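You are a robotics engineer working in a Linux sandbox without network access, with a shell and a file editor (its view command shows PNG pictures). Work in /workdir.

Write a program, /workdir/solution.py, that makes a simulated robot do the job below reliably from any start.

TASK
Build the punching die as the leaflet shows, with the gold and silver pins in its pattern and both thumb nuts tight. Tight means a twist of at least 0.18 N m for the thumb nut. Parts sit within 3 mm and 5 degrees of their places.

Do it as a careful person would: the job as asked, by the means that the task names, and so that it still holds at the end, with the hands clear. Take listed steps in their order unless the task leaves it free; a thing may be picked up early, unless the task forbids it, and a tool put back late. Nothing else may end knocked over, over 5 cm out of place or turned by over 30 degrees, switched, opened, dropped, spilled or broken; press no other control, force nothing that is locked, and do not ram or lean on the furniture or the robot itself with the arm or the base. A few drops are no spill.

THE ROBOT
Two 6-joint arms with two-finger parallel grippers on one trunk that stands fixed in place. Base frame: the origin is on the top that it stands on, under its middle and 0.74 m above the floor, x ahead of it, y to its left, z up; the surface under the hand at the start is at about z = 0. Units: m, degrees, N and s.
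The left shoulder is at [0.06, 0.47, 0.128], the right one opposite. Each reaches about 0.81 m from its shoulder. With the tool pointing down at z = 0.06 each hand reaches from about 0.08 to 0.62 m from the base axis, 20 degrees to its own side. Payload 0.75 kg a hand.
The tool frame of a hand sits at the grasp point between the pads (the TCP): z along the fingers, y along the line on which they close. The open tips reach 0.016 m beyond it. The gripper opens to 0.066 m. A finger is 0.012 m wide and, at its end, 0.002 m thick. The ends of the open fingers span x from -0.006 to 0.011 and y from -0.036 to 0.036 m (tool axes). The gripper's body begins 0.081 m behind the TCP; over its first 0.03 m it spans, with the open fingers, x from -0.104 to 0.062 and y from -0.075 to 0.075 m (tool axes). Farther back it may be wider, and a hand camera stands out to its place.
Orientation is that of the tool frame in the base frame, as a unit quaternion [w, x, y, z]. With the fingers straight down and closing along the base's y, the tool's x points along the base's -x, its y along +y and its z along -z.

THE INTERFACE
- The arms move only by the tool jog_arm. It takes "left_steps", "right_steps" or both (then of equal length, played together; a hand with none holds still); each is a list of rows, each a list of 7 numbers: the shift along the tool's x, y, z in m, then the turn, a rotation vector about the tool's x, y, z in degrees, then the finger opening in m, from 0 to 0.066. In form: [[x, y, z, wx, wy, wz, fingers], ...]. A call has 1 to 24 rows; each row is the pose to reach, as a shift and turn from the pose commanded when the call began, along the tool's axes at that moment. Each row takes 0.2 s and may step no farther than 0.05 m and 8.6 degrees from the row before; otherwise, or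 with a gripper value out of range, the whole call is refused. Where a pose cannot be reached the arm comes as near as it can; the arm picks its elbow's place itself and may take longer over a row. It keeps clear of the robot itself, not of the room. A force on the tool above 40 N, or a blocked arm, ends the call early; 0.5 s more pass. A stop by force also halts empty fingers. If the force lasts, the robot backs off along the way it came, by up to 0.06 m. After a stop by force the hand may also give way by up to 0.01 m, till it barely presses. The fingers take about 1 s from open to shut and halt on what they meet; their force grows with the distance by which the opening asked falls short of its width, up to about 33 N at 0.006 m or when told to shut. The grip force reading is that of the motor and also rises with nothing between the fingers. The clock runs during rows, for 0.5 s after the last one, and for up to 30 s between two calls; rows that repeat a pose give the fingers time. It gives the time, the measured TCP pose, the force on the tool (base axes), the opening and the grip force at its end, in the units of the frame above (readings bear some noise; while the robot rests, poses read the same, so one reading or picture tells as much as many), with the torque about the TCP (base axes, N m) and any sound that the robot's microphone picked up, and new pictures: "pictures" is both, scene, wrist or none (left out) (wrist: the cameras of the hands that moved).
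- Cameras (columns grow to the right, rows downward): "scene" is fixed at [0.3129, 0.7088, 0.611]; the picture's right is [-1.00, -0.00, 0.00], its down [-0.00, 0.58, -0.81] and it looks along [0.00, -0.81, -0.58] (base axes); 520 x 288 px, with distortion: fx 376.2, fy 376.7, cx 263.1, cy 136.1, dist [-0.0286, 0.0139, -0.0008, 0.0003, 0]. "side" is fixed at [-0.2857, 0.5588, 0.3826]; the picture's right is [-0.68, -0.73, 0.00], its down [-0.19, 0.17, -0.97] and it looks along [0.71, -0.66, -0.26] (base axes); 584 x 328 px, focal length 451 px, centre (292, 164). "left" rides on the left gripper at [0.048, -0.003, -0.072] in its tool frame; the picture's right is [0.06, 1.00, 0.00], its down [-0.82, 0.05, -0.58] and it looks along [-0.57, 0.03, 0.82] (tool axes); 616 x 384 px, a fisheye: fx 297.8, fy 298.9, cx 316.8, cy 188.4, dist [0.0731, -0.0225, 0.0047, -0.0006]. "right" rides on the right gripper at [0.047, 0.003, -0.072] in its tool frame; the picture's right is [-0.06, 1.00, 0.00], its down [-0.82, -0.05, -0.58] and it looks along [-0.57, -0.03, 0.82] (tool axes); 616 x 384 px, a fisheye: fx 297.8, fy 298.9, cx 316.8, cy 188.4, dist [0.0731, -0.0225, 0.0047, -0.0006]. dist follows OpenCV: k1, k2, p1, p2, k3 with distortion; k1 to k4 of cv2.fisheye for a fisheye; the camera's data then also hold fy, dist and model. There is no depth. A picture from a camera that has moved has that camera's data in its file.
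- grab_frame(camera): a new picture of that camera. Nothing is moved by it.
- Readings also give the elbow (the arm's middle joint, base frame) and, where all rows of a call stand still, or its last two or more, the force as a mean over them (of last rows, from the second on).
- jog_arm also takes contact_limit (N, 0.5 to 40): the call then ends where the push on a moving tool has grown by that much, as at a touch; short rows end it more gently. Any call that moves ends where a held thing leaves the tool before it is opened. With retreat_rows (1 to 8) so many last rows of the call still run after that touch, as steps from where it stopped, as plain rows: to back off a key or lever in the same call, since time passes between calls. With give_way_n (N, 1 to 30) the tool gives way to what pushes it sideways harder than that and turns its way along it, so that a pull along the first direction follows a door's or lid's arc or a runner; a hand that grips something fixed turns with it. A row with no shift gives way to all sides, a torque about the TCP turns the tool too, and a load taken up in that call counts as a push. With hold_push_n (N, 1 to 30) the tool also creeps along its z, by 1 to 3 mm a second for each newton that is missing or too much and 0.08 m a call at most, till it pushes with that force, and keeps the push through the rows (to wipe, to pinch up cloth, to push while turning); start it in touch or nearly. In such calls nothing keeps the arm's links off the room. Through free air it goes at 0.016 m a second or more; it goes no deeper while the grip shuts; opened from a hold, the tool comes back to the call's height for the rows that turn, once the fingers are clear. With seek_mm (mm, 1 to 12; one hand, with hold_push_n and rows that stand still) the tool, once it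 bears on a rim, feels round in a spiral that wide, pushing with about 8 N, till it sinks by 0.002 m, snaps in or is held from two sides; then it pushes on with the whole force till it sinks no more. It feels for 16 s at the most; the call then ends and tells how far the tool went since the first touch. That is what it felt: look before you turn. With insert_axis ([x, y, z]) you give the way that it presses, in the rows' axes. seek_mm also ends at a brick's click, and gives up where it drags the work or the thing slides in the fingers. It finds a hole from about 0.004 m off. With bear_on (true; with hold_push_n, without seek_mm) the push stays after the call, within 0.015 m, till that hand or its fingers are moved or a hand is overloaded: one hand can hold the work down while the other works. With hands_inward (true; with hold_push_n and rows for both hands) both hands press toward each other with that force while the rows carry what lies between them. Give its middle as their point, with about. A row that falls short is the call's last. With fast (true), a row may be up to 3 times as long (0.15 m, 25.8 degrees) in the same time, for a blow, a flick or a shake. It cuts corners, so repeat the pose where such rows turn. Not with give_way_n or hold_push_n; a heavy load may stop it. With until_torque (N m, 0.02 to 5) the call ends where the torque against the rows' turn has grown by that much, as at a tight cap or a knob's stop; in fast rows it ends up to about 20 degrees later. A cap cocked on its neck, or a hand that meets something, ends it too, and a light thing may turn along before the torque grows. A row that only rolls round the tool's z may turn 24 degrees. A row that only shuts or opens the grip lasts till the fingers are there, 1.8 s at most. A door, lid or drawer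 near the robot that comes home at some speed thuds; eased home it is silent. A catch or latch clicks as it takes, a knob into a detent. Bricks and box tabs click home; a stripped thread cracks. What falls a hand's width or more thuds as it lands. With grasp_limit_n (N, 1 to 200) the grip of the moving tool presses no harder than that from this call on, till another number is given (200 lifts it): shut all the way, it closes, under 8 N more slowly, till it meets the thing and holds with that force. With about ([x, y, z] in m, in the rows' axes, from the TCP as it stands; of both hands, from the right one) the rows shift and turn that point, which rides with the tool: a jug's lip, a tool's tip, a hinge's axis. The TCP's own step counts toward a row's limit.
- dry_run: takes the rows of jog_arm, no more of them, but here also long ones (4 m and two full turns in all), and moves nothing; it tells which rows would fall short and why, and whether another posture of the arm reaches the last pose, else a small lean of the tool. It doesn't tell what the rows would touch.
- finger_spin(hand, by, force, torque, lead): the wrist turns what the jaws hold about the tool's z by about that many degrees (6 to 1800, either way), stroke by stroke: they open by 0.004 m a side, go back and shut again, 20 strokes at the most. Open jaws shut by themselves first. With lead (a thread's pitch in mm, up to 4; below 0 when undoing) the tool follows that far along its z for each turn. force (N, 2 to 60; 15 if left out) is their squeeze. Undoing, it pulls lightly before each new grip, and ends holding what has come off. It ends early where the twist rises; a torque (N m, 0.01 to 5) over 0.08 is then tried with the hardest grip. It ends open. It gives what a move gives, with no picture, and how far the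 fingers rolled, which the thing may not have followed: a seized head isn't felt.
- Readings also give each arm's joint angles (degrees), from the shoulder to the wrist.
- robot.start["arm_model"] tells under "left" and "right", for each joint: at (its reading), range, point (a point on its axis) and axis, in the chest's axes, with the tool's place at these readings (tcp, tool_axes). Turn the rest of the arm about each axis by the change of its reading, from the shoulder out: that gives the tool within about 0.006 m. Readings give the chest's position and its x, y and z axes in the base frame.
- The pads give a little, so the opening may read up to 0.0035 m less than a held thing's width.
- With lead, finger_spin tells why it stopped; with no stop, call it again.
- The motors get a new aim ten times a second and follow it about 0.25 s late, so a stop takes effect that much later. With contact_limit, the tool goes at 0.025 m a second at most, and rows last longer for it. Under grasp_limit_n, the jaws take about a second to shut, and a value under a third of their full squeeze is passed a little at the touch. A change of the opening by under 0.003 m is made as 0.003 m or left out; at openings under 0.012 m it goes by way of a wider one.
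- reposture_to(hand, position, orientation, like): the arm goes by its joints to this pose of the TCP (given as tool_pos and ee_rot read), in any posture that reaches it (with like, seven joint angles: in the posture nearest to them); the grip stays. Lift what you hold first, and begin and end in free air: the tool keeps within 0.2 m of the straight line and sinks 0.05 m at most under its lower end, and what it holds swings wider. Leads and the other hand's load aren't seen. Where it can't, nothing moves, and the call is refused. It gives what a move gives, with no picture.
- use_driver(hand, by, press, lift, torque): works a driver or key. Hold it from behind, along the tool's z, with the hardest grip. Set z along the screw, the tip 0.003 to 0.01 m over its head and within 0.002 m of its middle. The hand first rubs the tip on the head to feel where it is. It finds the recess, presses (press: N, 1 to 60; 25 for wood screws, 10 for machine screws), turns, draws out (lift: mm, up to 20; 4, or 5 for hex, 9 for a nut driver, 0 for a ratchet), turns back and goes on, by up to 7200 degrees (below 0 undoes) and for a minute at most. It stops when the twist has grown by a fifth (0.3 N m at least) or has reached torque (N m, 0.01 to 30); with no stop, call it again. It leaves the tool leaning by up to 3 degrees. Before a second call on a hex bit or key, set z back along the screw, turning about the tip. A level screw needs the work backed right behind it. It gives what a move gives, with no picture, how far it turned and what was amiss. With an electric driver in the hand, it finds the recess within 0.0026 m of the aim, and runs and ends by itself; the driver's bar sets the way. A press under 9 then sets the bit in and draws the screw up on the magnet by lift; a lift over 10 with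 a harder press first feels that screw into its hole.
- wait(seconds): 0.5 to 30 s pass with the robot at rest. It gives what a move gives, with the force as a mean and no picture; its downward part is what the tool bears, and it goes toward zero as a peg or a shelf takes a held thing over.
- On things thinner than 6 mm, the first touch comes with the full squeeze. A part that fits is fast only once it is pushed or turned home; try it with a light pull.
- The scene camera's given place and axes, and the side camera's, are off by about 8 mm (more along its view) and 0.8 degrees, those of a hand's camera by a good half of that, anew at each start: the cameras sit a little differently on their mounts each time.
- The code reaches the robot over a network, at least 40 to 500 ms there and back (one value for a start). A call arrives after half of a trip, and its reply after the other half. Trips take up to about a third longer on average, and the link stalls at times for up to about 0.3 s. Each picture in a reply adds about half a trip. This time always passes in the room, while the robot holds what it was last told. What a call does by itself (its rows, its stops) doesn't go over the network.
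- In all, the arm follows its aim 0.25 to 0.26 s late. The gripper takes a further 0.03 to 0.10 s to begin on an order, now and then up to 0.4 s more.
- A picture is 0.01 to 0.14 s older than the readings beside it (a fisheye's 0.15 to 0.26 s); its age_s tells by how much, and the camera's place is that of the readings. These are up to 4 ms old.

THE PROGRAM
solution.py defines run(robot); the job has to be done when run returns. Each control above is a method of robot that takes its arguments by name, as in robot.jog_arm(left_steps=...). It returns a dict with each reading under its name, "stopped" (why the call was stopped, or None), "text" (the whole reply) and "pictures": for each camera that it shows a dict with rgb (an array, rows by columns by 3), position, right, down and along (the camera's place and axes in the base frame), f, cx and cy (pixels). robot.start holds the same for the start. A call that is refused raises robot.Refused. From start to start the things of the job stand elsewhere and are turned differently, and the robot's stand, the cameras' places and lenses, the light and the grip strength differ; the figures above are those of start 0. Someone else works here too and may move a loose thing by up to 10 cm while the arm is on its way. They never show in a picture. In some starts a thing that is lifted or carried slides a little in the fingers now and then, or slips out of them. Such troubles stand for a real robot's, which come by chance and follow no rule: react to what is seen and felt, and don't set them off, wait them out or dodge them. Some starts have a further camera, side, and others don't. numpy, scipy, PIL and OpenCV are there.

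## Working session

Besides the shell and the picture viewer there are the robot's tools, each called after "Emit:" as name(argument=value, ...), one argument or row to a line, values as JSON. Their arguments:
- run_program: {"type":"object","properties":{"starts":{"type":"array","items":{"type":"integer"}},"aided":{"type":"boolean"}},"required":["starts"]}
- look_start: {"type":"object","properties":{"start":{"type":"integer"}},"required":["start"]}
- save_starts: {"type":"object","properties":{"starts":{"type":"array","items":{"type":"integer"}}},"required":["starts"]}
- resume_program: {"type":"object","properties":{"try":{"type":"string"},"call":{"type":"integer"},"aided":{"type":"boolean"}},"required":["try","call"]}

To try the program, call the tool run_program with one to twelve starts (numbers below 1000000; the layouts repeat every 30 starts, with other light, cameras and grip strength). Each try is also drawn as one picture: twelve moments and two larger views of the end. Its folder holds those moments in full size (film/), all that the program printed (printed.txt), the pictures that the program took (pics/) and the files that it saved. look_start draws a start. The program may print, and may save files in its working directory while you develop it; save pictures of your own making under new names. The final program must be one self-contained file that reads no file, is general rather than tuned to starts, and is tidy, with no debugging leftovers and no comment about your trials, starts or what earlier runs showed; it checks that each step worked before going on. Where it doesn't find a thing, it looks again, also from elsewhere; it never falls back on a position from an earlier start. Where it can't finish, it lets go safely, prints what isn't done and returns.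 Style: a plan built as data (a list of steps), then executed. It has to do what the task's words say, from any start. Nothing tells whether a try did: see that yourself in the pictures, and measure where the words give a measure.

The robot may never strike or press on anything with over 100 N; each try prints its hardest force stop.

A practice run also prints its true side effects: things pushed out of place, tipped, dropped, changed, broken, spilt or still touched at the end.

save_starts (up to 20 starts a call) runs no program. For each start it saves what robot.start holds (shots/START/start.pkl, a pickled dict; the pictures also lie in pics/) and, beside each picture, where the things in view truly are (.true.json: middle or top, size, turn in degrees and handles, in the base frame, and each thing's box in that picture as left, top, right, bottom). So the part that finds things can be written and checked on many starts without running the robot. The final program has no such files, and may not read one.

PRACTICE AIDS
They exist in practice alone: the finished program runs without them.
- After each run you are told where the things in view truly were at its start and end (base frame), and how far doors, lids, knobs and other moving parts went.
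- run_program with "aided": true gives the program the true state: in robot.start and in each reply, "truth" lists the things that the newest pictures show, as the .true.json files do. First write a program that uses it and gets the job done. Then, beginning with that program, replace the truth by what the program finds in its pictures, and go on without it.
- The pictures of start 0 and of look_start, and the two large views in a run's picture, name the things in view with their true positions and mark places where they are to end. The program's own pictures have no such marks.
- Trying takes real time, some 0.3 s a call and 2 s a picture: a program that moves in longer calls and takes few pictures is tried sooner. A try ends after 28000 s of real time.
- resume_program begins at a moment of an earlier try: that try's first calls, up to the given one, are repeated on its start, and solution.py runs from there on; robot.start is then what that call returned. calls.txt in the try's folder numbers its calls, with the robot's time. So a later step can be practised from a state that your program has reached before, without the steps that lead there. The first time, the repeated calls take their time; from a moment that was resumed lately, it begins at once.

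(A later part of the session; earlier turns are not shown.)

View /workdir/v/m1.png

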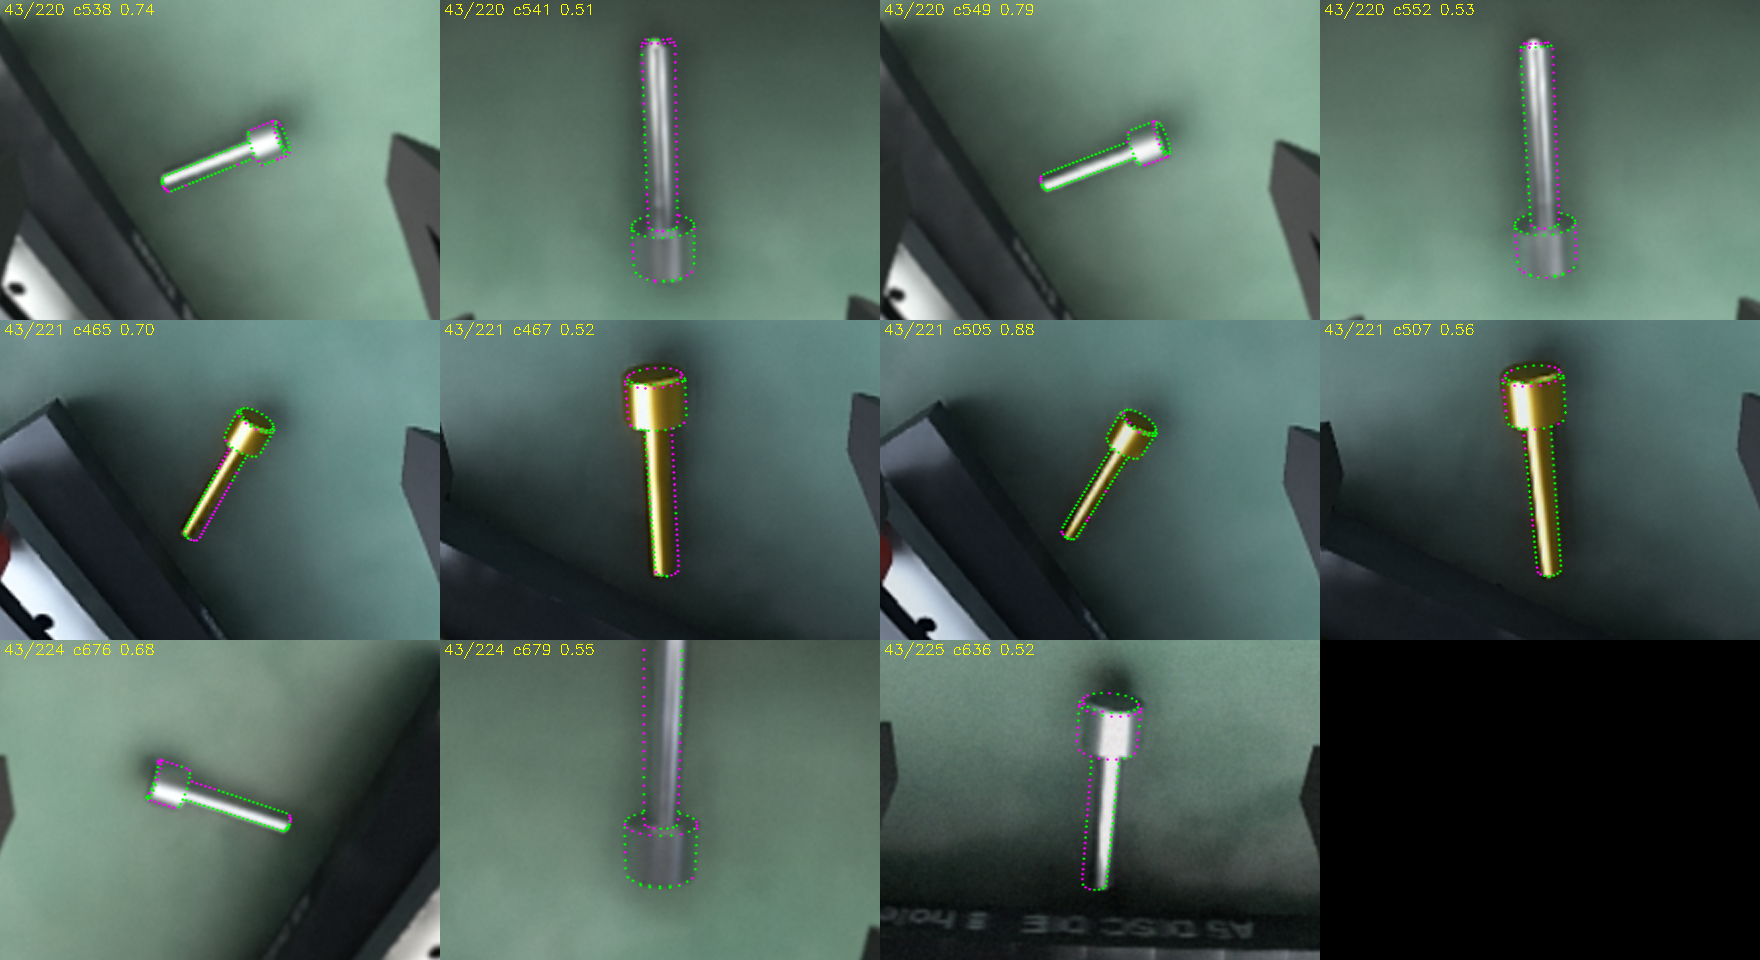

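```bash
cd /workdir && ls && wc -l src/*.py
```

```text
build.py
dev
exp
final_v45.py
pics
runs
shots
solution.py
src
src_v3
src_v42
src_v44
start0
tools
v
  113 src/a_geom.py
  223 src/b_shape.py
  266 src/c_map.py
   65 src/d_kit.py
  235 src/e_arm.py
  646 src/f_job.py
  105 src/z_dev.py
 1653 total
```

```bash
cd /workdir && sed -n 1,520p src/f_job.py
```

```text
# ---------------------------------------------------------------- seeing

SEEN = 0.45                    # share of a thing's outline that has to lie on edges
OVER_ALL = POST_TOP + 22       # what travels keeps above this height
ASKEW = 6                      # a ring that leans more than this does not go onto a post
PADS = shift(3, 0, 12)         # where the pads bear, in the tool frame

# Standard deviations of twists.
ON_TABLE = np.array([1, 1, 0.02, 0.005, 0.005, 1])
FALLEN = np.array([0, 0, 7, 2, 3, 0])
TUMBLED = np.array([0, 0, 4, 8, 8, 0])
SEATED = np.array([0.3, 0.3, 0.1, 0.4, 0.4, 0])
SLID = np.array([3, 0.2, 4, 1, 4, 0.5])

# Places of the hand (x, y, z, yaw) from which the left or the right camera overlooks the table.
LOOKOUTS = {'left': ((265, 150, 290, 0), (215, 230, 260, 0), (350, 170, 260, 0), (170, 130, 270, 0)),
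            'right': ((265, -150, 290, 0), (330, -365, 290, 90), (380, -170, 250, 0), (170, -130, 270, 0))}


class Bench:
    """The arms, the things on the table, and the ways to look at them."""

    def __init__(self, robot):
        self.world = world = World()
        self.arms = {name: Arm(robot, world, name) for name in ('left', 'right')}
        self.one = {kind: Thing(world, kind) for kind in (DIE, TRAY, RACK, *BARS)}
        self.die, self.tray, self.rack = self.one[DIE], self.one[TRAY], self.one[RACK]
        riders = [Thing(world, kind, self.tray, offset) for kind, offset in ON_TRAY]
        riders += [Thing(world, GOLD_PIN, self.rack, shift(x, 0, RACK_FLOOR - 2)) for x in RACK_HOLES]
        for thing in riders:
            world.loosen(thing, SEATED + (0, 0, 2 * (thing.kind in PINS), 0, 0, 0))
        self.missed = None

    def other(self, arm):
        return self.arms['right' if arm.name == 'left' else 'left']

    def riders(self, base):
        return [thing for thing in self.world.things if thing.rides_on(base) and thing is not base]

    def room(self, points, but):
        """Distance from points to the nearest thing, other than those left out."""
        return min((thing.kind.shape.distance(carry(inverse(thing.pose()), points))
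                    for thing in self.world.things if thing.known and thing not in but), default=np.inf)

    def match(self, view, things, need=SEEN):
        """Fit things to a view; the map keeps the result only if the first of them is there."""
        saved = self.world.save()
        snap(self, view, things)  #D
        shares = self.world.fit(view, things)
        overlay(self, view, things, shares, saved)  #D
        if shares[0] < need:
            self.world.restore(saved)
            return {}
        return dict(zip(things, shares))

    def wake(self, hand):
        """Find out how the camera sits on the hand, from the fingers in its pictures at several openings.

        One picture can mislead, so each in turn leads the fit, and the result that suits all of them is kept.
        """
        arm, looks, results = self.arms[hand], [], []
        arm.get_in_step()
        self.make_way(arm)
        for place, arm.grip in zip(LOOKOUTS[hand], (OPEN, 44, 22)):
            arm.travel(flat(*place) @ DOWN, OVER_ALL + 60)
            looks.append((arm.view(), Kind('fingers', finger_shape(arm.opening), (0, 0, 0), '')))
        fingers = Thing(self.world, None, arm.hand)
        self.world.loosen(arm.camera, (3, 3, 5, 0.4, 0.4, 0.4))
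        before = self.world.save()
        for first in range(len(looks)):
            shares = []
            for view, fingers.kind in looks[first:] + looks[:first]:
                snap(self, view, [])  #D
                shares.append(self.world.fit(view, [fingers])[0])
            log('wake', np.array(shares), untwist(inverse(twist(CAMERA_MOUNTS[hand])) @ arm.camera.offset))  #D
            results.append((np.mean(shares), self.world.save()))
            self.world.restore(before)
        self.world.things.remove(fingers)
        share, result = max(results, key=lambda pair: pair[0])
        if share < 0.7:
            raise Trouble(f'the {hand} camera does not show its fingers')
        self.world.restore(result)

    def make_way(self, arm):
        for other in self.arms.values():
            if other is not arm and other.hand.pose()[1, 3] * other.side < 350:
                other.travel(flat(240, 400 * other.side, 200, 0) @ DOWN, 200)

    def guesses(self, view, thing):
        """For each place at which a thing may be, the ways in which it may lie there."""
        kind, last = thing.kind, thing.pose()
        if not kind.round:
            base, heading = RAIL_TOP * (kind in BARS) / (1 + thing.fallen), yaw_of(last) if thing.known else 90
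            for T in patches(view, kind.length, kind.width, kind.colour, base, kind.height):
                T = T @ turn(z=180 * (np.cos((yaw_of(T) - heading) * DEG) < 0))
                ways = [turn(z=180)] if kind is TRAY and not thing.known else [shift(-20), shift(20)]
                yield [T, *(T @ way for way in ways)]
            return
        found = [pair for z in (0, TRAY.height, DIE.height) for pair in circles(view, kind, z, last[:2, 3])]
        axis = np.linspace((0, 0, 1), (0, 0, kind.height), 12)
        free = [T for _, T in sorted(found, key=lambda pair: -pair[0]) if self.room(carry(T, axis), [thing]) > 0
                and (T[2, 3] == 0 or self.room(carry(T, [(0, 0, -1)]), [thing]) < 0)]
        leaning = [flat(0, 0, kind.height + 4, way) @ turn(y=22) @ shift(z=-kind.height) for way in range(0, 360, 45)]
        for T in free[:4]:
            yield [T, *(T @ way for way in leaning if kind in RINGS)]
        if kind.tall:
            for T in patches(view, kind.height, kind.girth, kind.colour, 3, kind.girth / 2):
                yield [T @ turn(z=way) @ kind.on_side for way in ((0, 180) if kind in PINS else (0, 45, 90, 135))]

    def spot(self, view, thing, need):
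        """Look for a thing anywhere in a view. One view says little about tilts, so doubt is kept."""
        before, best, last = self.world.save(), (need, None), thing.pose()
        kind, group = thing.kind, [thing, *self.riders(thing)]
        for ways in self.guesses(view, thing):
            for T in ways:
                askew = lean_of(T) > ASKEW
                doubt = ON_TABLE * (60, 60, 1, 1, 1, 20) + TUMBLED * askew + FALLEN * (thing.fallen and kind in BARS)
                self.world.put(thing, None, T, doubt, flat(*carry(T, kind.middle), yaw_of(T)))
                self.world.anchor(view, thing, 4)
                rough = self.world.doubt.copy()
                snap(self, view, group)  #D
                shares = self.world.fit(view, group)
                overlay(self, view, group, shares, before)  #D
                share = (shares[0] + np.median(shares)) / 2 - 0.06 * askew
                share -= kind.round * np.linalg.norm((thing.pose() - last)[:2, 3]) / FAR_OFF
                clear = self.room([thing.middle()], group) > kind.tall * kind.girth / 4
                _TRUE.append((share, clear, askew, thing.pose()))  #D
                if share > best[0] and (clear or not thing.fallen):
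                    self.world.doubt = rough
                    self.world.anchor(view, thing, 1.5)
                    best = share, self.world.save()
                self.world.restore(before)
            if best[0] > 0.8 and not kind.round:
                break
        if best[1]:
            self.world.restore(best[1])
            for member in group:
                member.known = True
        return best[1] is not None

    def overlook(self, arm, thing, closer):
        """A pose of the hand from which its camera has the whole length of a thing in view."""
        x, y, _ = thing.middle()
        bearing = np.arctan2(y - arm.joints.shoulder[1], x - arm.joints.shoulder[0]) / DEG
        if thing.kind.round:
            look = flat(x, y, OVER_ALL, bearing) @ shift(-45) if closer else flat(x, y, 260, bearing) @ shift(-70)
        else:
            look = flat(x, y, 260, bearing + (yaw_of(thing.pose()) - bearing) % 180 - 90) @ shift(-35)
        return arm.raised(look @ DOWN, 0)

    def search(self, arm, thing, first=0):
        """Look from one place after another until a thing has been seen from end to end, a small one from close by."""
        places = [flat(*place) @ DOWN for place in np.roll(LOOKOUTS[arm.name], -first, 0)]
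        self.make_way(arm)
        arm.grip = OPEN
        for place in [None] * (thing.known or thing.fallen) + places:
            before = self.world.save()
            for closer in (False, True):
                arm.travel(self.overlook(arm, thing, closer) if closer or place is None else place, OVER_ALL + 60)
                view = arm.view()
                if not self.spot(view, thing, SEEN if thing.kind.round and not closer else 0.6):
                    break
                ends = carry(thing.pose(), [(x * thing.kind.length / 2, 0, thing.kind.height) for x in (-1, 1)])
                if closer or (view.shows(view.pixels(ends)).all() and not thing.kind.round):
                    return True
            self.world.restore(before)
        return False

    def find(self, hand, kind, first=0):
        if not self.search(self.arms[hand], self.one[kind], first):
            raise Trouble(f'the {kind.name} is nowhere to be seen')

    def find_again(self, thing):
        """Search for a thing that has been moved or has fallen, with the free hands, the nearer one first."""
        arms = sorted(self.arms.values(), key=lambda arm: -arm.side * thing.pose()[1, 3])
        thing.fallen |= thing.kind.round
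        if not any(self.search(arm, thing) for arm in arms if not self.riders(arm.hand)):
            raise Trouble(f'the {thing.kind.name} is nowhere to be seen')
        log('found again', thing.kind, untwist(thing.pose()))  #D

    def learn_arm(self, hand):
        """See the die from several sides: how it seems to move tells the errors of the joint readings."""
        arm = self.arms[hand]
        self.find(hand, DIE)
        for x, y, z, yaw in ((40, 35, 210, 0), (170, 0, 170, -70), (110, 30, 135, 10)):
            arm.travel(self.die.pose() @ flat(x * arm.side, y, z, yaw * arm.side - 90) @ DOWN, OVER_ALL)
            self.observe(arm, self.die, (0.1, 4))
            log('learn', arm.joints.offset, untwist(self.die.pose())[[0, 1, 5]])  #D

    def sort_pins(self):
        """Tell the gold pins in the rack from the silver ones: they are longer, so their heads stand higher."""
        pins = self.riders(self.rack)
        for along, ahead in ((-70, -40), (70, -40), (-30, 10), (30, 10), (-120, -60), (120, -60)):
            arm = self.arms['left' if along > 0 else 'right']
            x, y, _ = carry(self.rack.pose(), (along, 0, 0))
            self.make_way(arm)
            arm.travel(arm.raised(shift(x + ahead, y, 190) @ DOWN, 0), OVER_ALL)
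            self.observe(arm, self.rack, (2, 8))
            pins.sort(key=lambda pin: pin.offset[2, 3])
            log('heights', np.array([pin.offset[2, 3] for pin in self.riders(self.rack)]))  #D
            if along > 0 and pins[4].offset[2, 3] - pins[3].offset[2, 3] > 1.8:
                for number, pin in enumerate(pins):
                    pin.kind = SILVER_PIN if number < 4 else GOLD_PIN
                    self.world.put(pin, self.rack, self.rack.pose() @ shift(pin.offset[0, 3], 0, RACK_FLOOR), SEATED)
                return
        raise Trouble('the gold pins cannot be told from the silver ones')

    def observe(self, arm, thing, doubts=(2, 6), others=()):
        """Measure a thing on the table, all that rides on it, and any others, from where the hand is."""
        view = arm.view()
        for doubt in doubts:
            self.world.loosen(thing, ON_TABLE * (doubt, doubt, 1, 1, 1, doubt / 3), shift(*thing.middle()))
            view.shares = self.match(view, [thing, *self.riders(thing), *others])
            if view.shares:
                return view
        self.missed = thing
        raise Trouble(f'the {thing.kind.name} is not where it was')

    def look_at(self, arm, part, doubts, need=0.35):
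        """Measure a part that lies somewhere, along with what it lies on."""
        if self.observe(arm, part.base or part, doubts).shares[part] < need:
            if part.base is not self.die:
                self.missed = part
            raise Trouble(f'the {part.kind.name} is not where it was')

    def measure_held(self, arm, part, view, looseness):
        """Find out how a part lies between the pads; if it is not where it was, it may have slid."""
        before = carry(part.offset, part.kind.feet)  #D
        for sigmas, need in ((looseness, 0.7 if part.kind in BARS else SEEN), (SLID, SEEN)):
            self.world.loosen(part, sigmas, arm.hand.pose() @ PADS)
            if self.match(view, [part], need):
                log('  held', untwist(inverse(PADS) @ part.offset @ DOWN)[:3], carry(part.offset, part.kind.feet) - before, 'w', arm.opening)  #D
                return
        raise Trouble(f'the {part.kind.name} has slipped')


# ---------------------------------------------------------------- handling

# Where one try after another aims, along the tool's x and y, in units of the part's play.
FEELERS = np.array(((0, 0), (0, 0), (-1, 0), (1, 0), (0, -1), (0, 1), (-2, 0), (2, 0)))
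TIGHT, TIGHT_ENOUGH, SNUG = 0.3, 0.25, 0.16    # N m as read, of which the wrist's friction is about 0.04
NUT_BEARS = 84.5                               # below this height a nut may meet the pressure bar


class Hands(Bench):
    """Taking, carrying and fitting parts."""

    def choose(self, arm, options, opening, but, rise):
        """Of (cost, hand pose) pairs, the one with level jaws, easy reach and room for the gripper; or (inf, None)."""
        least, best, points = np.inf, None, gripper_points(opening)
        for cost, T in options:
            angles = arm.angles_for(shift(z=rise) @ T)
            if angles is not None and arm.angles_for(T) is not None:
                cost += np.abs(angles - np.clip(angles, *EASY_RANGE)).sum() + abs(angles[5]) / 30 + 200 * abs(T[2, 1])
                body = carry(T, points)
                if cost < least and body[:, 2].min() > -6 and (room := self.room(body, but)) > 0.5:
                    least, best = min((least, best), (cost + 3 * max(8 - room, 0), T), key=lambda pair: pair[0])
        return least, best

    def grip_for(self, arm, part, T, makeshift=False):
        """Cost and hand pose of the best grip on a part at T; a makeshift grip only serves to move it elsewhere.

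        A part that lies is gripped at a slant, so that the hand can bring it upright.
        A nut is taken on the axis of the last joint.
        """
        kind, options, leans = part.kind, [], (0, 10, 20) if part.kind in PINS else (0,)
        if lean_of(T) > 45:
            leans = (-115, -90, -65, 65, 90, 115) if makeshift else (-45,)
        elif makeshift and kind.round:
            leans = (0, 10, 18, 26)
        for lean in leans:
            tips = max(kind.tips, 0.6 + 5 * np.sin(lean * DEG) - T[2, 3] * (kind in BARS))
            grip = shift(z=tips + 4) @ turn(y=-lean) @ DOWN @ inverse(PADS) @ shift(3 * (kind is NUT))
            for along in (0,) if kind.round else (0, -20, 20, -40, 40, -60, 60):
                holds = [T @ flat(along, 0, 0, yaw) @ grip for yaw in kind.headings]
                options += [(lean_of(hold @ DOWN) / 2 + abs(along) / 4, hold) for hold in holds]
        return self.choose(arm, options, kind.width + 12, (part, part.base), 40)

    def close_in(self, arm, part, makeshift=False):
        """Bring the open fingers round a part."""
        kind, (_, hold) = part.kind, self.grip_for(arm, part, part.pose(), makeshift)
        if hold is None:
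            self.missed = None if part.base else part
            raise Trouble(f'the {arm.name} hand cannot get at the {kind.name}')
        log('pick', kind.name, arm.name, 'makeshift' * bool(makeshift), _, arm.angles_for(hold).round(), self.room(carry(hold, gripper_points(kind.width + 12)), (part, part.base)))  #D
        grip, height = inverse(part.pose()) @ hold, kind.height - kind.tips + 4
        above = shift(z=height + 20) @ hold
        self.make_way(arm)
        arm.grip = OPEN if self.room(carry(above, gripper_points(OPEN)), [part]) > 6 else kind.width + 12
        arm.travel(above, OVER_ALL + 16)
        self.look_at(arm, part, (2, 6), 0.55 if part.fallen else 0.35)
        arm.grip = kind.width + 12
        arm.slide(arm.hover(part.pose() @ grip, height))
        self.look_at(arm, part, (0.2, 2))
        arm.aim(part.pose() @ grip, carry(PADS, kind.feet / 5), 0.8, height, 6)
        arm.dip((arm.hand.pose() - part.pose() @ grip)[2, 3], push=2)
        self.look_at(arm, part, (0.2, 2))
        log('closed in', untwist(inverse(grip) @ inverse(part.pose()) @ arm.hand.pose()))  #D

    def shut_on(self, arm, part):
        arm.set_grip(0)
        log('grip', arm.opening)  #D
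        if not part.kind.fits(arm.opening):
            raise Trouble(f'the fingers missed the {part.kind.name}')

    def pick(self, arm, part, makeshift=False):
        """Take a part, which the fingers draw to their middle, and lift it."""
        self.close_in(arm, part, makeshift)
        self.shut_on(arm, part)
        hand = arm.hand.pose()
        lies = inverse(hand) @ part.pose()
        pinched = (inverse(lies) @ PADS)[:3, 3] * (not part.kind.round, 0, 1)
        centred = hand @ shift(y=-carry(lies, pinched)[1]) @ lies
        part.fallen, part.home = False, (part.base, part.pose())
        doubts = (0.7, 0.4, 0.5, 1, 1, 1) if part.kind.round else (2.5, 0.4, 1.2, 1, 1, 1)
        self.world.put(part, arm.hand, centred, np.multiply(doubts, 1 + (lean_of(centred) > ASKEW)), hand @ PADS)
        arm.slide(shift(z=40) @ hand, free=False)
        if part.kind not in PINS:
            self.measure_held(arm, part, arm.view(), (0.3, 0.1, 0.3, 0.2, 0.5, 0.2))

    def travel_with(self, arm, part, goal):
        """Carry a part over everything to where the hand is at the goal."""
        arm.travel(goal, OVER_ALL + (goal - goal @ part.offset)[2, 3] - min(part.kind.tips, 0))

    def let_go(self, arm, width):
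        arm.set_grip(width + 10)
        arm.slide(shift(z=max(30, OVER_ALL - arm.hand.pose()[2, 3])) @ arm.hand.pose(), free=False)

    def set_down(self, arm, part, taker):
        """Put a part on a free spot of the table, turned so that the taker can get a good grip on it."""
        kind, handy, spots, options = part.kind, 90 * (arm.side + taker.side), [], []
        line = np.linspace(*kind.feet[[0, -1]], 9) + (0, 0, 5)
        for x, y in product(range(190, 400, 20), range(handy - 90, handy + 100, 30)):
            if all(a.angles_for(shift(x, y, 90) @ DOWN) is not None for a in (arm, taker)):
                room = self.room(carry(flat(x, y, 0, 90), line), [part])
                spots.append((max(45 - room, 0) + np.hypot(x - 220, y - handy) / 30, x, y))
        ways = [kind.on_side, kind.on_side @ turn(z=180)] if part.lies() else [shift()]
        for (cost, x, y), yaw, way in product(sorted(spots)[:8], kind.headings, ways):
            rest = flat(x, y, 0, 90 + yaw) @ way
            cost += self.grip_for(taker, part, rest, part.lies() and arm is not taker)[0]
            options.append((cost, rest @ inverse(part.offset)))
        _, hold = self.choose(arm, options, kind.width + 10, [part], 50)
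        if hold is None:
            raise Trouble(f'there is no room to put the {kind.name} down')
        rest = hold @ part.offset
        self.make_way(arm)
        self.travel_with(arm, part, arm.hover(hold, 8 - min(kind.tips, 0)))
        self.measure_held(arm, part, arm.view(), (1, 0.2, 1, 0.5, 1.5, 0))
        arm.dip((part.middle() - carry(rest, kind.middle))[2] + 1.5, push=1)
        log('down', untwist(part.pose()), untwist(rest))  #D
        rest = shift(*(part.middle() - carry(rest, kind.middle))[:2]) @ rest
        self.world.put(part, None, rest, ON_TABLE * (1 + 2 * part.lies()), shift(*part.middle()))
        self.let_go(arm, kind.width)

    def fetch(self, arm, part):
        """Get a part into the hand. One that lies awkwardly is first moved to a free spot, by either hand."""
        if not part.known:
            self.find_again(part)
        other, awkward = self.other(arm), part.lies()
        for _ in range(3):
            if part.base not in (arm.hand, other.hand):
                for taker, makeshift in ((arm, awkward), (other, awkward), (arm, True), (other, True)):
                    if self.grip_for(taker, part, part.pose(), makeshift)[1] is not None:
                        break
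                self.pick(taker, part, makeshift)
            slant = lean_of(DOWN @ part.offset) * part.kind.round
            if part.base is arm.hand and slant < (55 if part.kind.tall else ASKEW):
                return
            awkward = part.lies() and part.base is other.hand
            self.set_down(other if part.base is other.hand else arm, part, arm)
        raise Trouble(f'the {arm.name} hand gets no good grip on the {part.kind.name}')

    def foot_height(self, part, onto):
        return carry(inverse(onto.pose()) @ part.pose(), part.kind.feet)[:, 2].max()

    def watch(self, arm, bar):
        """Measure a bar over the die with both cameras: its own hand's one sees it only from end on."""
        other = self.other(arm)
        other.travel(other.raised(self.die.pose() @ flat(215 * other.side, 0, 135, -90) @ DOWN, 0), OVER_ALL)
        self.measure_held(arm, bar, arm.view(), (0.3, 0.1, 0.3, 0.2, 1.5, 0.2))
        self.world.loosen(bar, (1.5, 0, 0, 0, 0, 0))
        before = carry(inverse(self.die.pose()) @ bar.pose(), bar.kind.feet)  #D
        self.observe(other, self.die, (0.3, 3), [bar])
        log('watched', before, carry(inverse(self.die.pose()) @ bar.pose(), bar.kind.feet) - before, untwist(inverse(PADS) @ bar.offset @ DOWN)[:3], 'die', untwist(self.die.pose()))  #D

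    def thread(self, arm, part, onto, x, mouth, seat):
        """Start a held part on its post or in its hole. Gives the hand's pose for each height of the part."""
        kind = part.kind
        options = [(0, onto.pose() @ flat(x, 0, seat, yaw) @ inverse(part.offset)) for yaw in kind.headings]
        _, hold = self.choose(arm, options, kind.width + 10, (part, onto), mouth - seat + 25)
        if hold is None:
            raise Trouble(f'the {arm.name} hand cannot get at the place of the {kind.name}')
        heading = yaw_of(inverse(onto.pose()) @ hold @ part.offset)
        log('thread', kind.name, arm.name, _, arm.angles_for(hold).round(), self.room(carry(hold, gripper_points(kind.width + 10)), (part, onto)))  #D

        def goal(z, y=0):
            return onto.pose() @ flat(x, y, z, heading) @ inverse(part.offset)

        self.make_way(arm)
        for attempt, nudge in enumerate(FEELERS * kind.play):
            if attempt:
                arm.slide(shift(z=14 if kind.round else 6) @ arm.hand.pose(), 6, free=False)
            if kind.round or not attempt:
                self.travel_with(arm, part, arm.raised(goal(mouth + 20, 65), 0))
                self.measure_held(arm, part, self.observe(arm, self.die), (0.6, 0.2, 0.6, 0.5, 1.5, 0.3))
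                arm.travel(arm.hover(goal(mouth), 4), goal(mouth + 16)[2, 3])
            if kind.round:
                self.observe(arm, self.die, (0.1, 2))
            else:
                self.watch(arm, part)
            arm.aim(goal(mouth) @ shift(*nudge), carry(part.offset, kind.feet), 0.3 if kind in PINS else 0.45, 3.5, 16)
            left = arm.dip(self.foot_height(part, onto) - mouth + 7, slack=3, push=1)
            if attempt and left > 4 and arm.shake_down(3) > 1.5:
                arm.shake_down(4)
            if kind is NUT:
                arm.roll_to(SWING)
            self.measure_held(arm, part, arm.view(), (0.3, 0.1, 0.3, 0.2, 0.2 if kind in PINS else 1.5, 0.2))
            log('dipped', attempt, carry(inverse(onto.pose() @ flat(x, 0, mouth, heading)) @ part.pose(), kind.feet) - kind.feet)  #D
            if self.foot_height(part, onto) < mouth - (0.8 if kind is NUT else 3):
                return goal
            if kind is NUT:
                arm.roll_to(-SWING)
        raise Trouble(f'the {kind.name} does not go in')

    def work_down(self, arm, bar, goal, level):
        """Shake a bar down past a level; where an end catches, ease it back and try a little aside."""
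        for nudge in FEELERS:
            arm.slide(arm.hover(goal(level), 4.5), 6, free=False)
            arm.aim(goal(level) @ shift(*nudge), carry(bar.offset, bar.kind.feet), 0.5, 3.5, 2)
            arm.shake_down(self.foot_height(bar, self.die) - level + 5)
            self.measure_held(arm, bar, arm.view(), (0.3, 0.1, 0.3, 0.2, 2, 0.2))
            log('worked', level, nudge, carry(inverse(self.die.pose()) @ bar.pose(), bar.kind.feet)[:, 1:])  #D
            if self.foot_height(bar, self.die) < level - 1.5:
                return
        raise Trouble(f'the {bar.kind.name} jams on the posts')

    def lower(self, arm, part, goal, seat):
        """Bring a part that has been started down to its seat; a nut stays where its thread has caught."""
        if part.kind in BARS:
            for level in sorted({POST_STEP, seat + 6}, reverse=True):
                self.work_down(arm, part, goal, level)
        elif part.kind is not NUT:
            arm.slide(arm.hover(goal(seat), 3), 6, free=False)
            left = arm.dip((arm.hand.pose() - goal(seat))[2, 3] + 0.5, push=3)
            log('seated', left)  #D
            if left > 6:
                arm.shake_down(left)

    def sits(self, arm, part, place, at_hand):
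        """Whether a part shows at its place on the die, from where the hand is or else from other sides."""
        for yaw in [None] * at_hand + [-90, -90 - 60 * arm.side]:
            if yaw is not None:
                look = self.die.pose() @ flat(place[0, 3], 0, OVER_ALL + 15, yaw) @ shift(-15) @ DOWN
                self.make_way(arm)
                arm.grip = OPEN
                arm.travel(arm.raised(look, 0), OVER_ALL)
            self.world.put(part, self.die, self.die.pose() @ place, (0.3, 0.3, 2, 0.1, 0.1, 0.05))
            share = self.observe(arm, self.die).shares[part]
            log('mounted', share, untwist(inverse(place) @ part.offset))  #D
            if share > SEEN and (part.offset - place)[2, 3] < (3.5 if part.kind in PINS else 2):
                self.world.put(part, self.die, self.die.pose() @ place, (0.3, 0.3, 0.1, 0.05, 0.05, 0.1))
                return True
        self.lose(part)
        return False

    def lose(self, part):
        """A part that fell right over its peg or hole is looked for there first; any other has to be searched for."""
        (base, home), part.fallen = part.home, True
        if base and np.linalg.norm((part.pose() - home)[:2, 3]) < 12:
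            self.world.put(part, base, home, SEATED + ON_TABLE * 3)
        else:
            self.world.put(part, None, flat(*part.pose()[:2, 3], 0, yaw_of(part.pose())), ON_TABLE)
            part.known = False

    def stroke(self, arm, nut, wanted):
        """Roll a gripped nut on, in shorter steps as it comes to bear, till it takes a torque or the fingers slip."""
        peak, end, opening = 0, SWING, arm.opening
        twists = []  #D
        while arm.told[5] < end - 1 and peak < wanted:
            step = 3 if nut.torques else 6 if peak > SNUG else 20 if nut.offset[2, 3] < NUT_BEARS else 100
            step = min(step, end - arm.told[5])
            felt = arm.roll_to(arm.told[5] + step)
            twists.append(felt)  #D
            if abs(arm.opening - opening) > 1.5 or felt < peak - 0.1 and peak > SNUG:
                break
            peak = max(peak, felt)
            nut.nudge(np.array([0, 0, -step / 360 * PITCH, 0, 0, 0]))
            if peak > 0.2 or nut.torques:
                end = min(end, arm.told[5] + 70)
        log('stroke', np.array(twists), 'w', opening, arm.opening)  #D
        if peak > SNUG and nut.offset[2, 3] < NUT_BEARS:
            nut.torques += (peak,)
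        return peak


class Job(Hands):
    """The steps of the plan, and what is done after a mishap."""

    part = None

    def mount(self, kind, hand, onto, x, mouth, seat):
        """Fetch a part, start it at the height of the mouth, lower it to its seat and see that it sits."""
        arm, onto = self.arms[hand], self.one[onto]
        place = shift(x, 0, seat + (0 if onto is self.die else onto.offset[2, 3]))
        self.part = part = self.part or min(
            (thing for thing in self.world.things if thing.kind is kind and not thing.rides_on(self.die)),
            key=lambda thing: np.linalg.norm(thing.pose()[:3, 3] - arm.joints.shoulder))
        over_place = np.linalg.norm((self.die.pose() @ place - part.pose())[:2, 3]) < 8
        if over_place and not part.rides_on(arm.hand) and self.sits(arm, part, place, False):
            return
        self.fetch(arm, part)
        if onto is not self.die:
            self.world.loosen(onto, (0.2, 0.2, 0, 0, 0, 0.08))
        self.lower(arm, part, self.thread(arm, part, onto, x, mouth, seat), seat)
        self.world.put(part, self.die, self.die.pose() @ place, SEATED)
        self.let_go(arm, kind.width)
        if not self.sits(arm, part, place, True):
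            raise Trouble(f'the {kind.name} does not sit in its place')

    def screw(self, hand, wanted, down_to=0):
```

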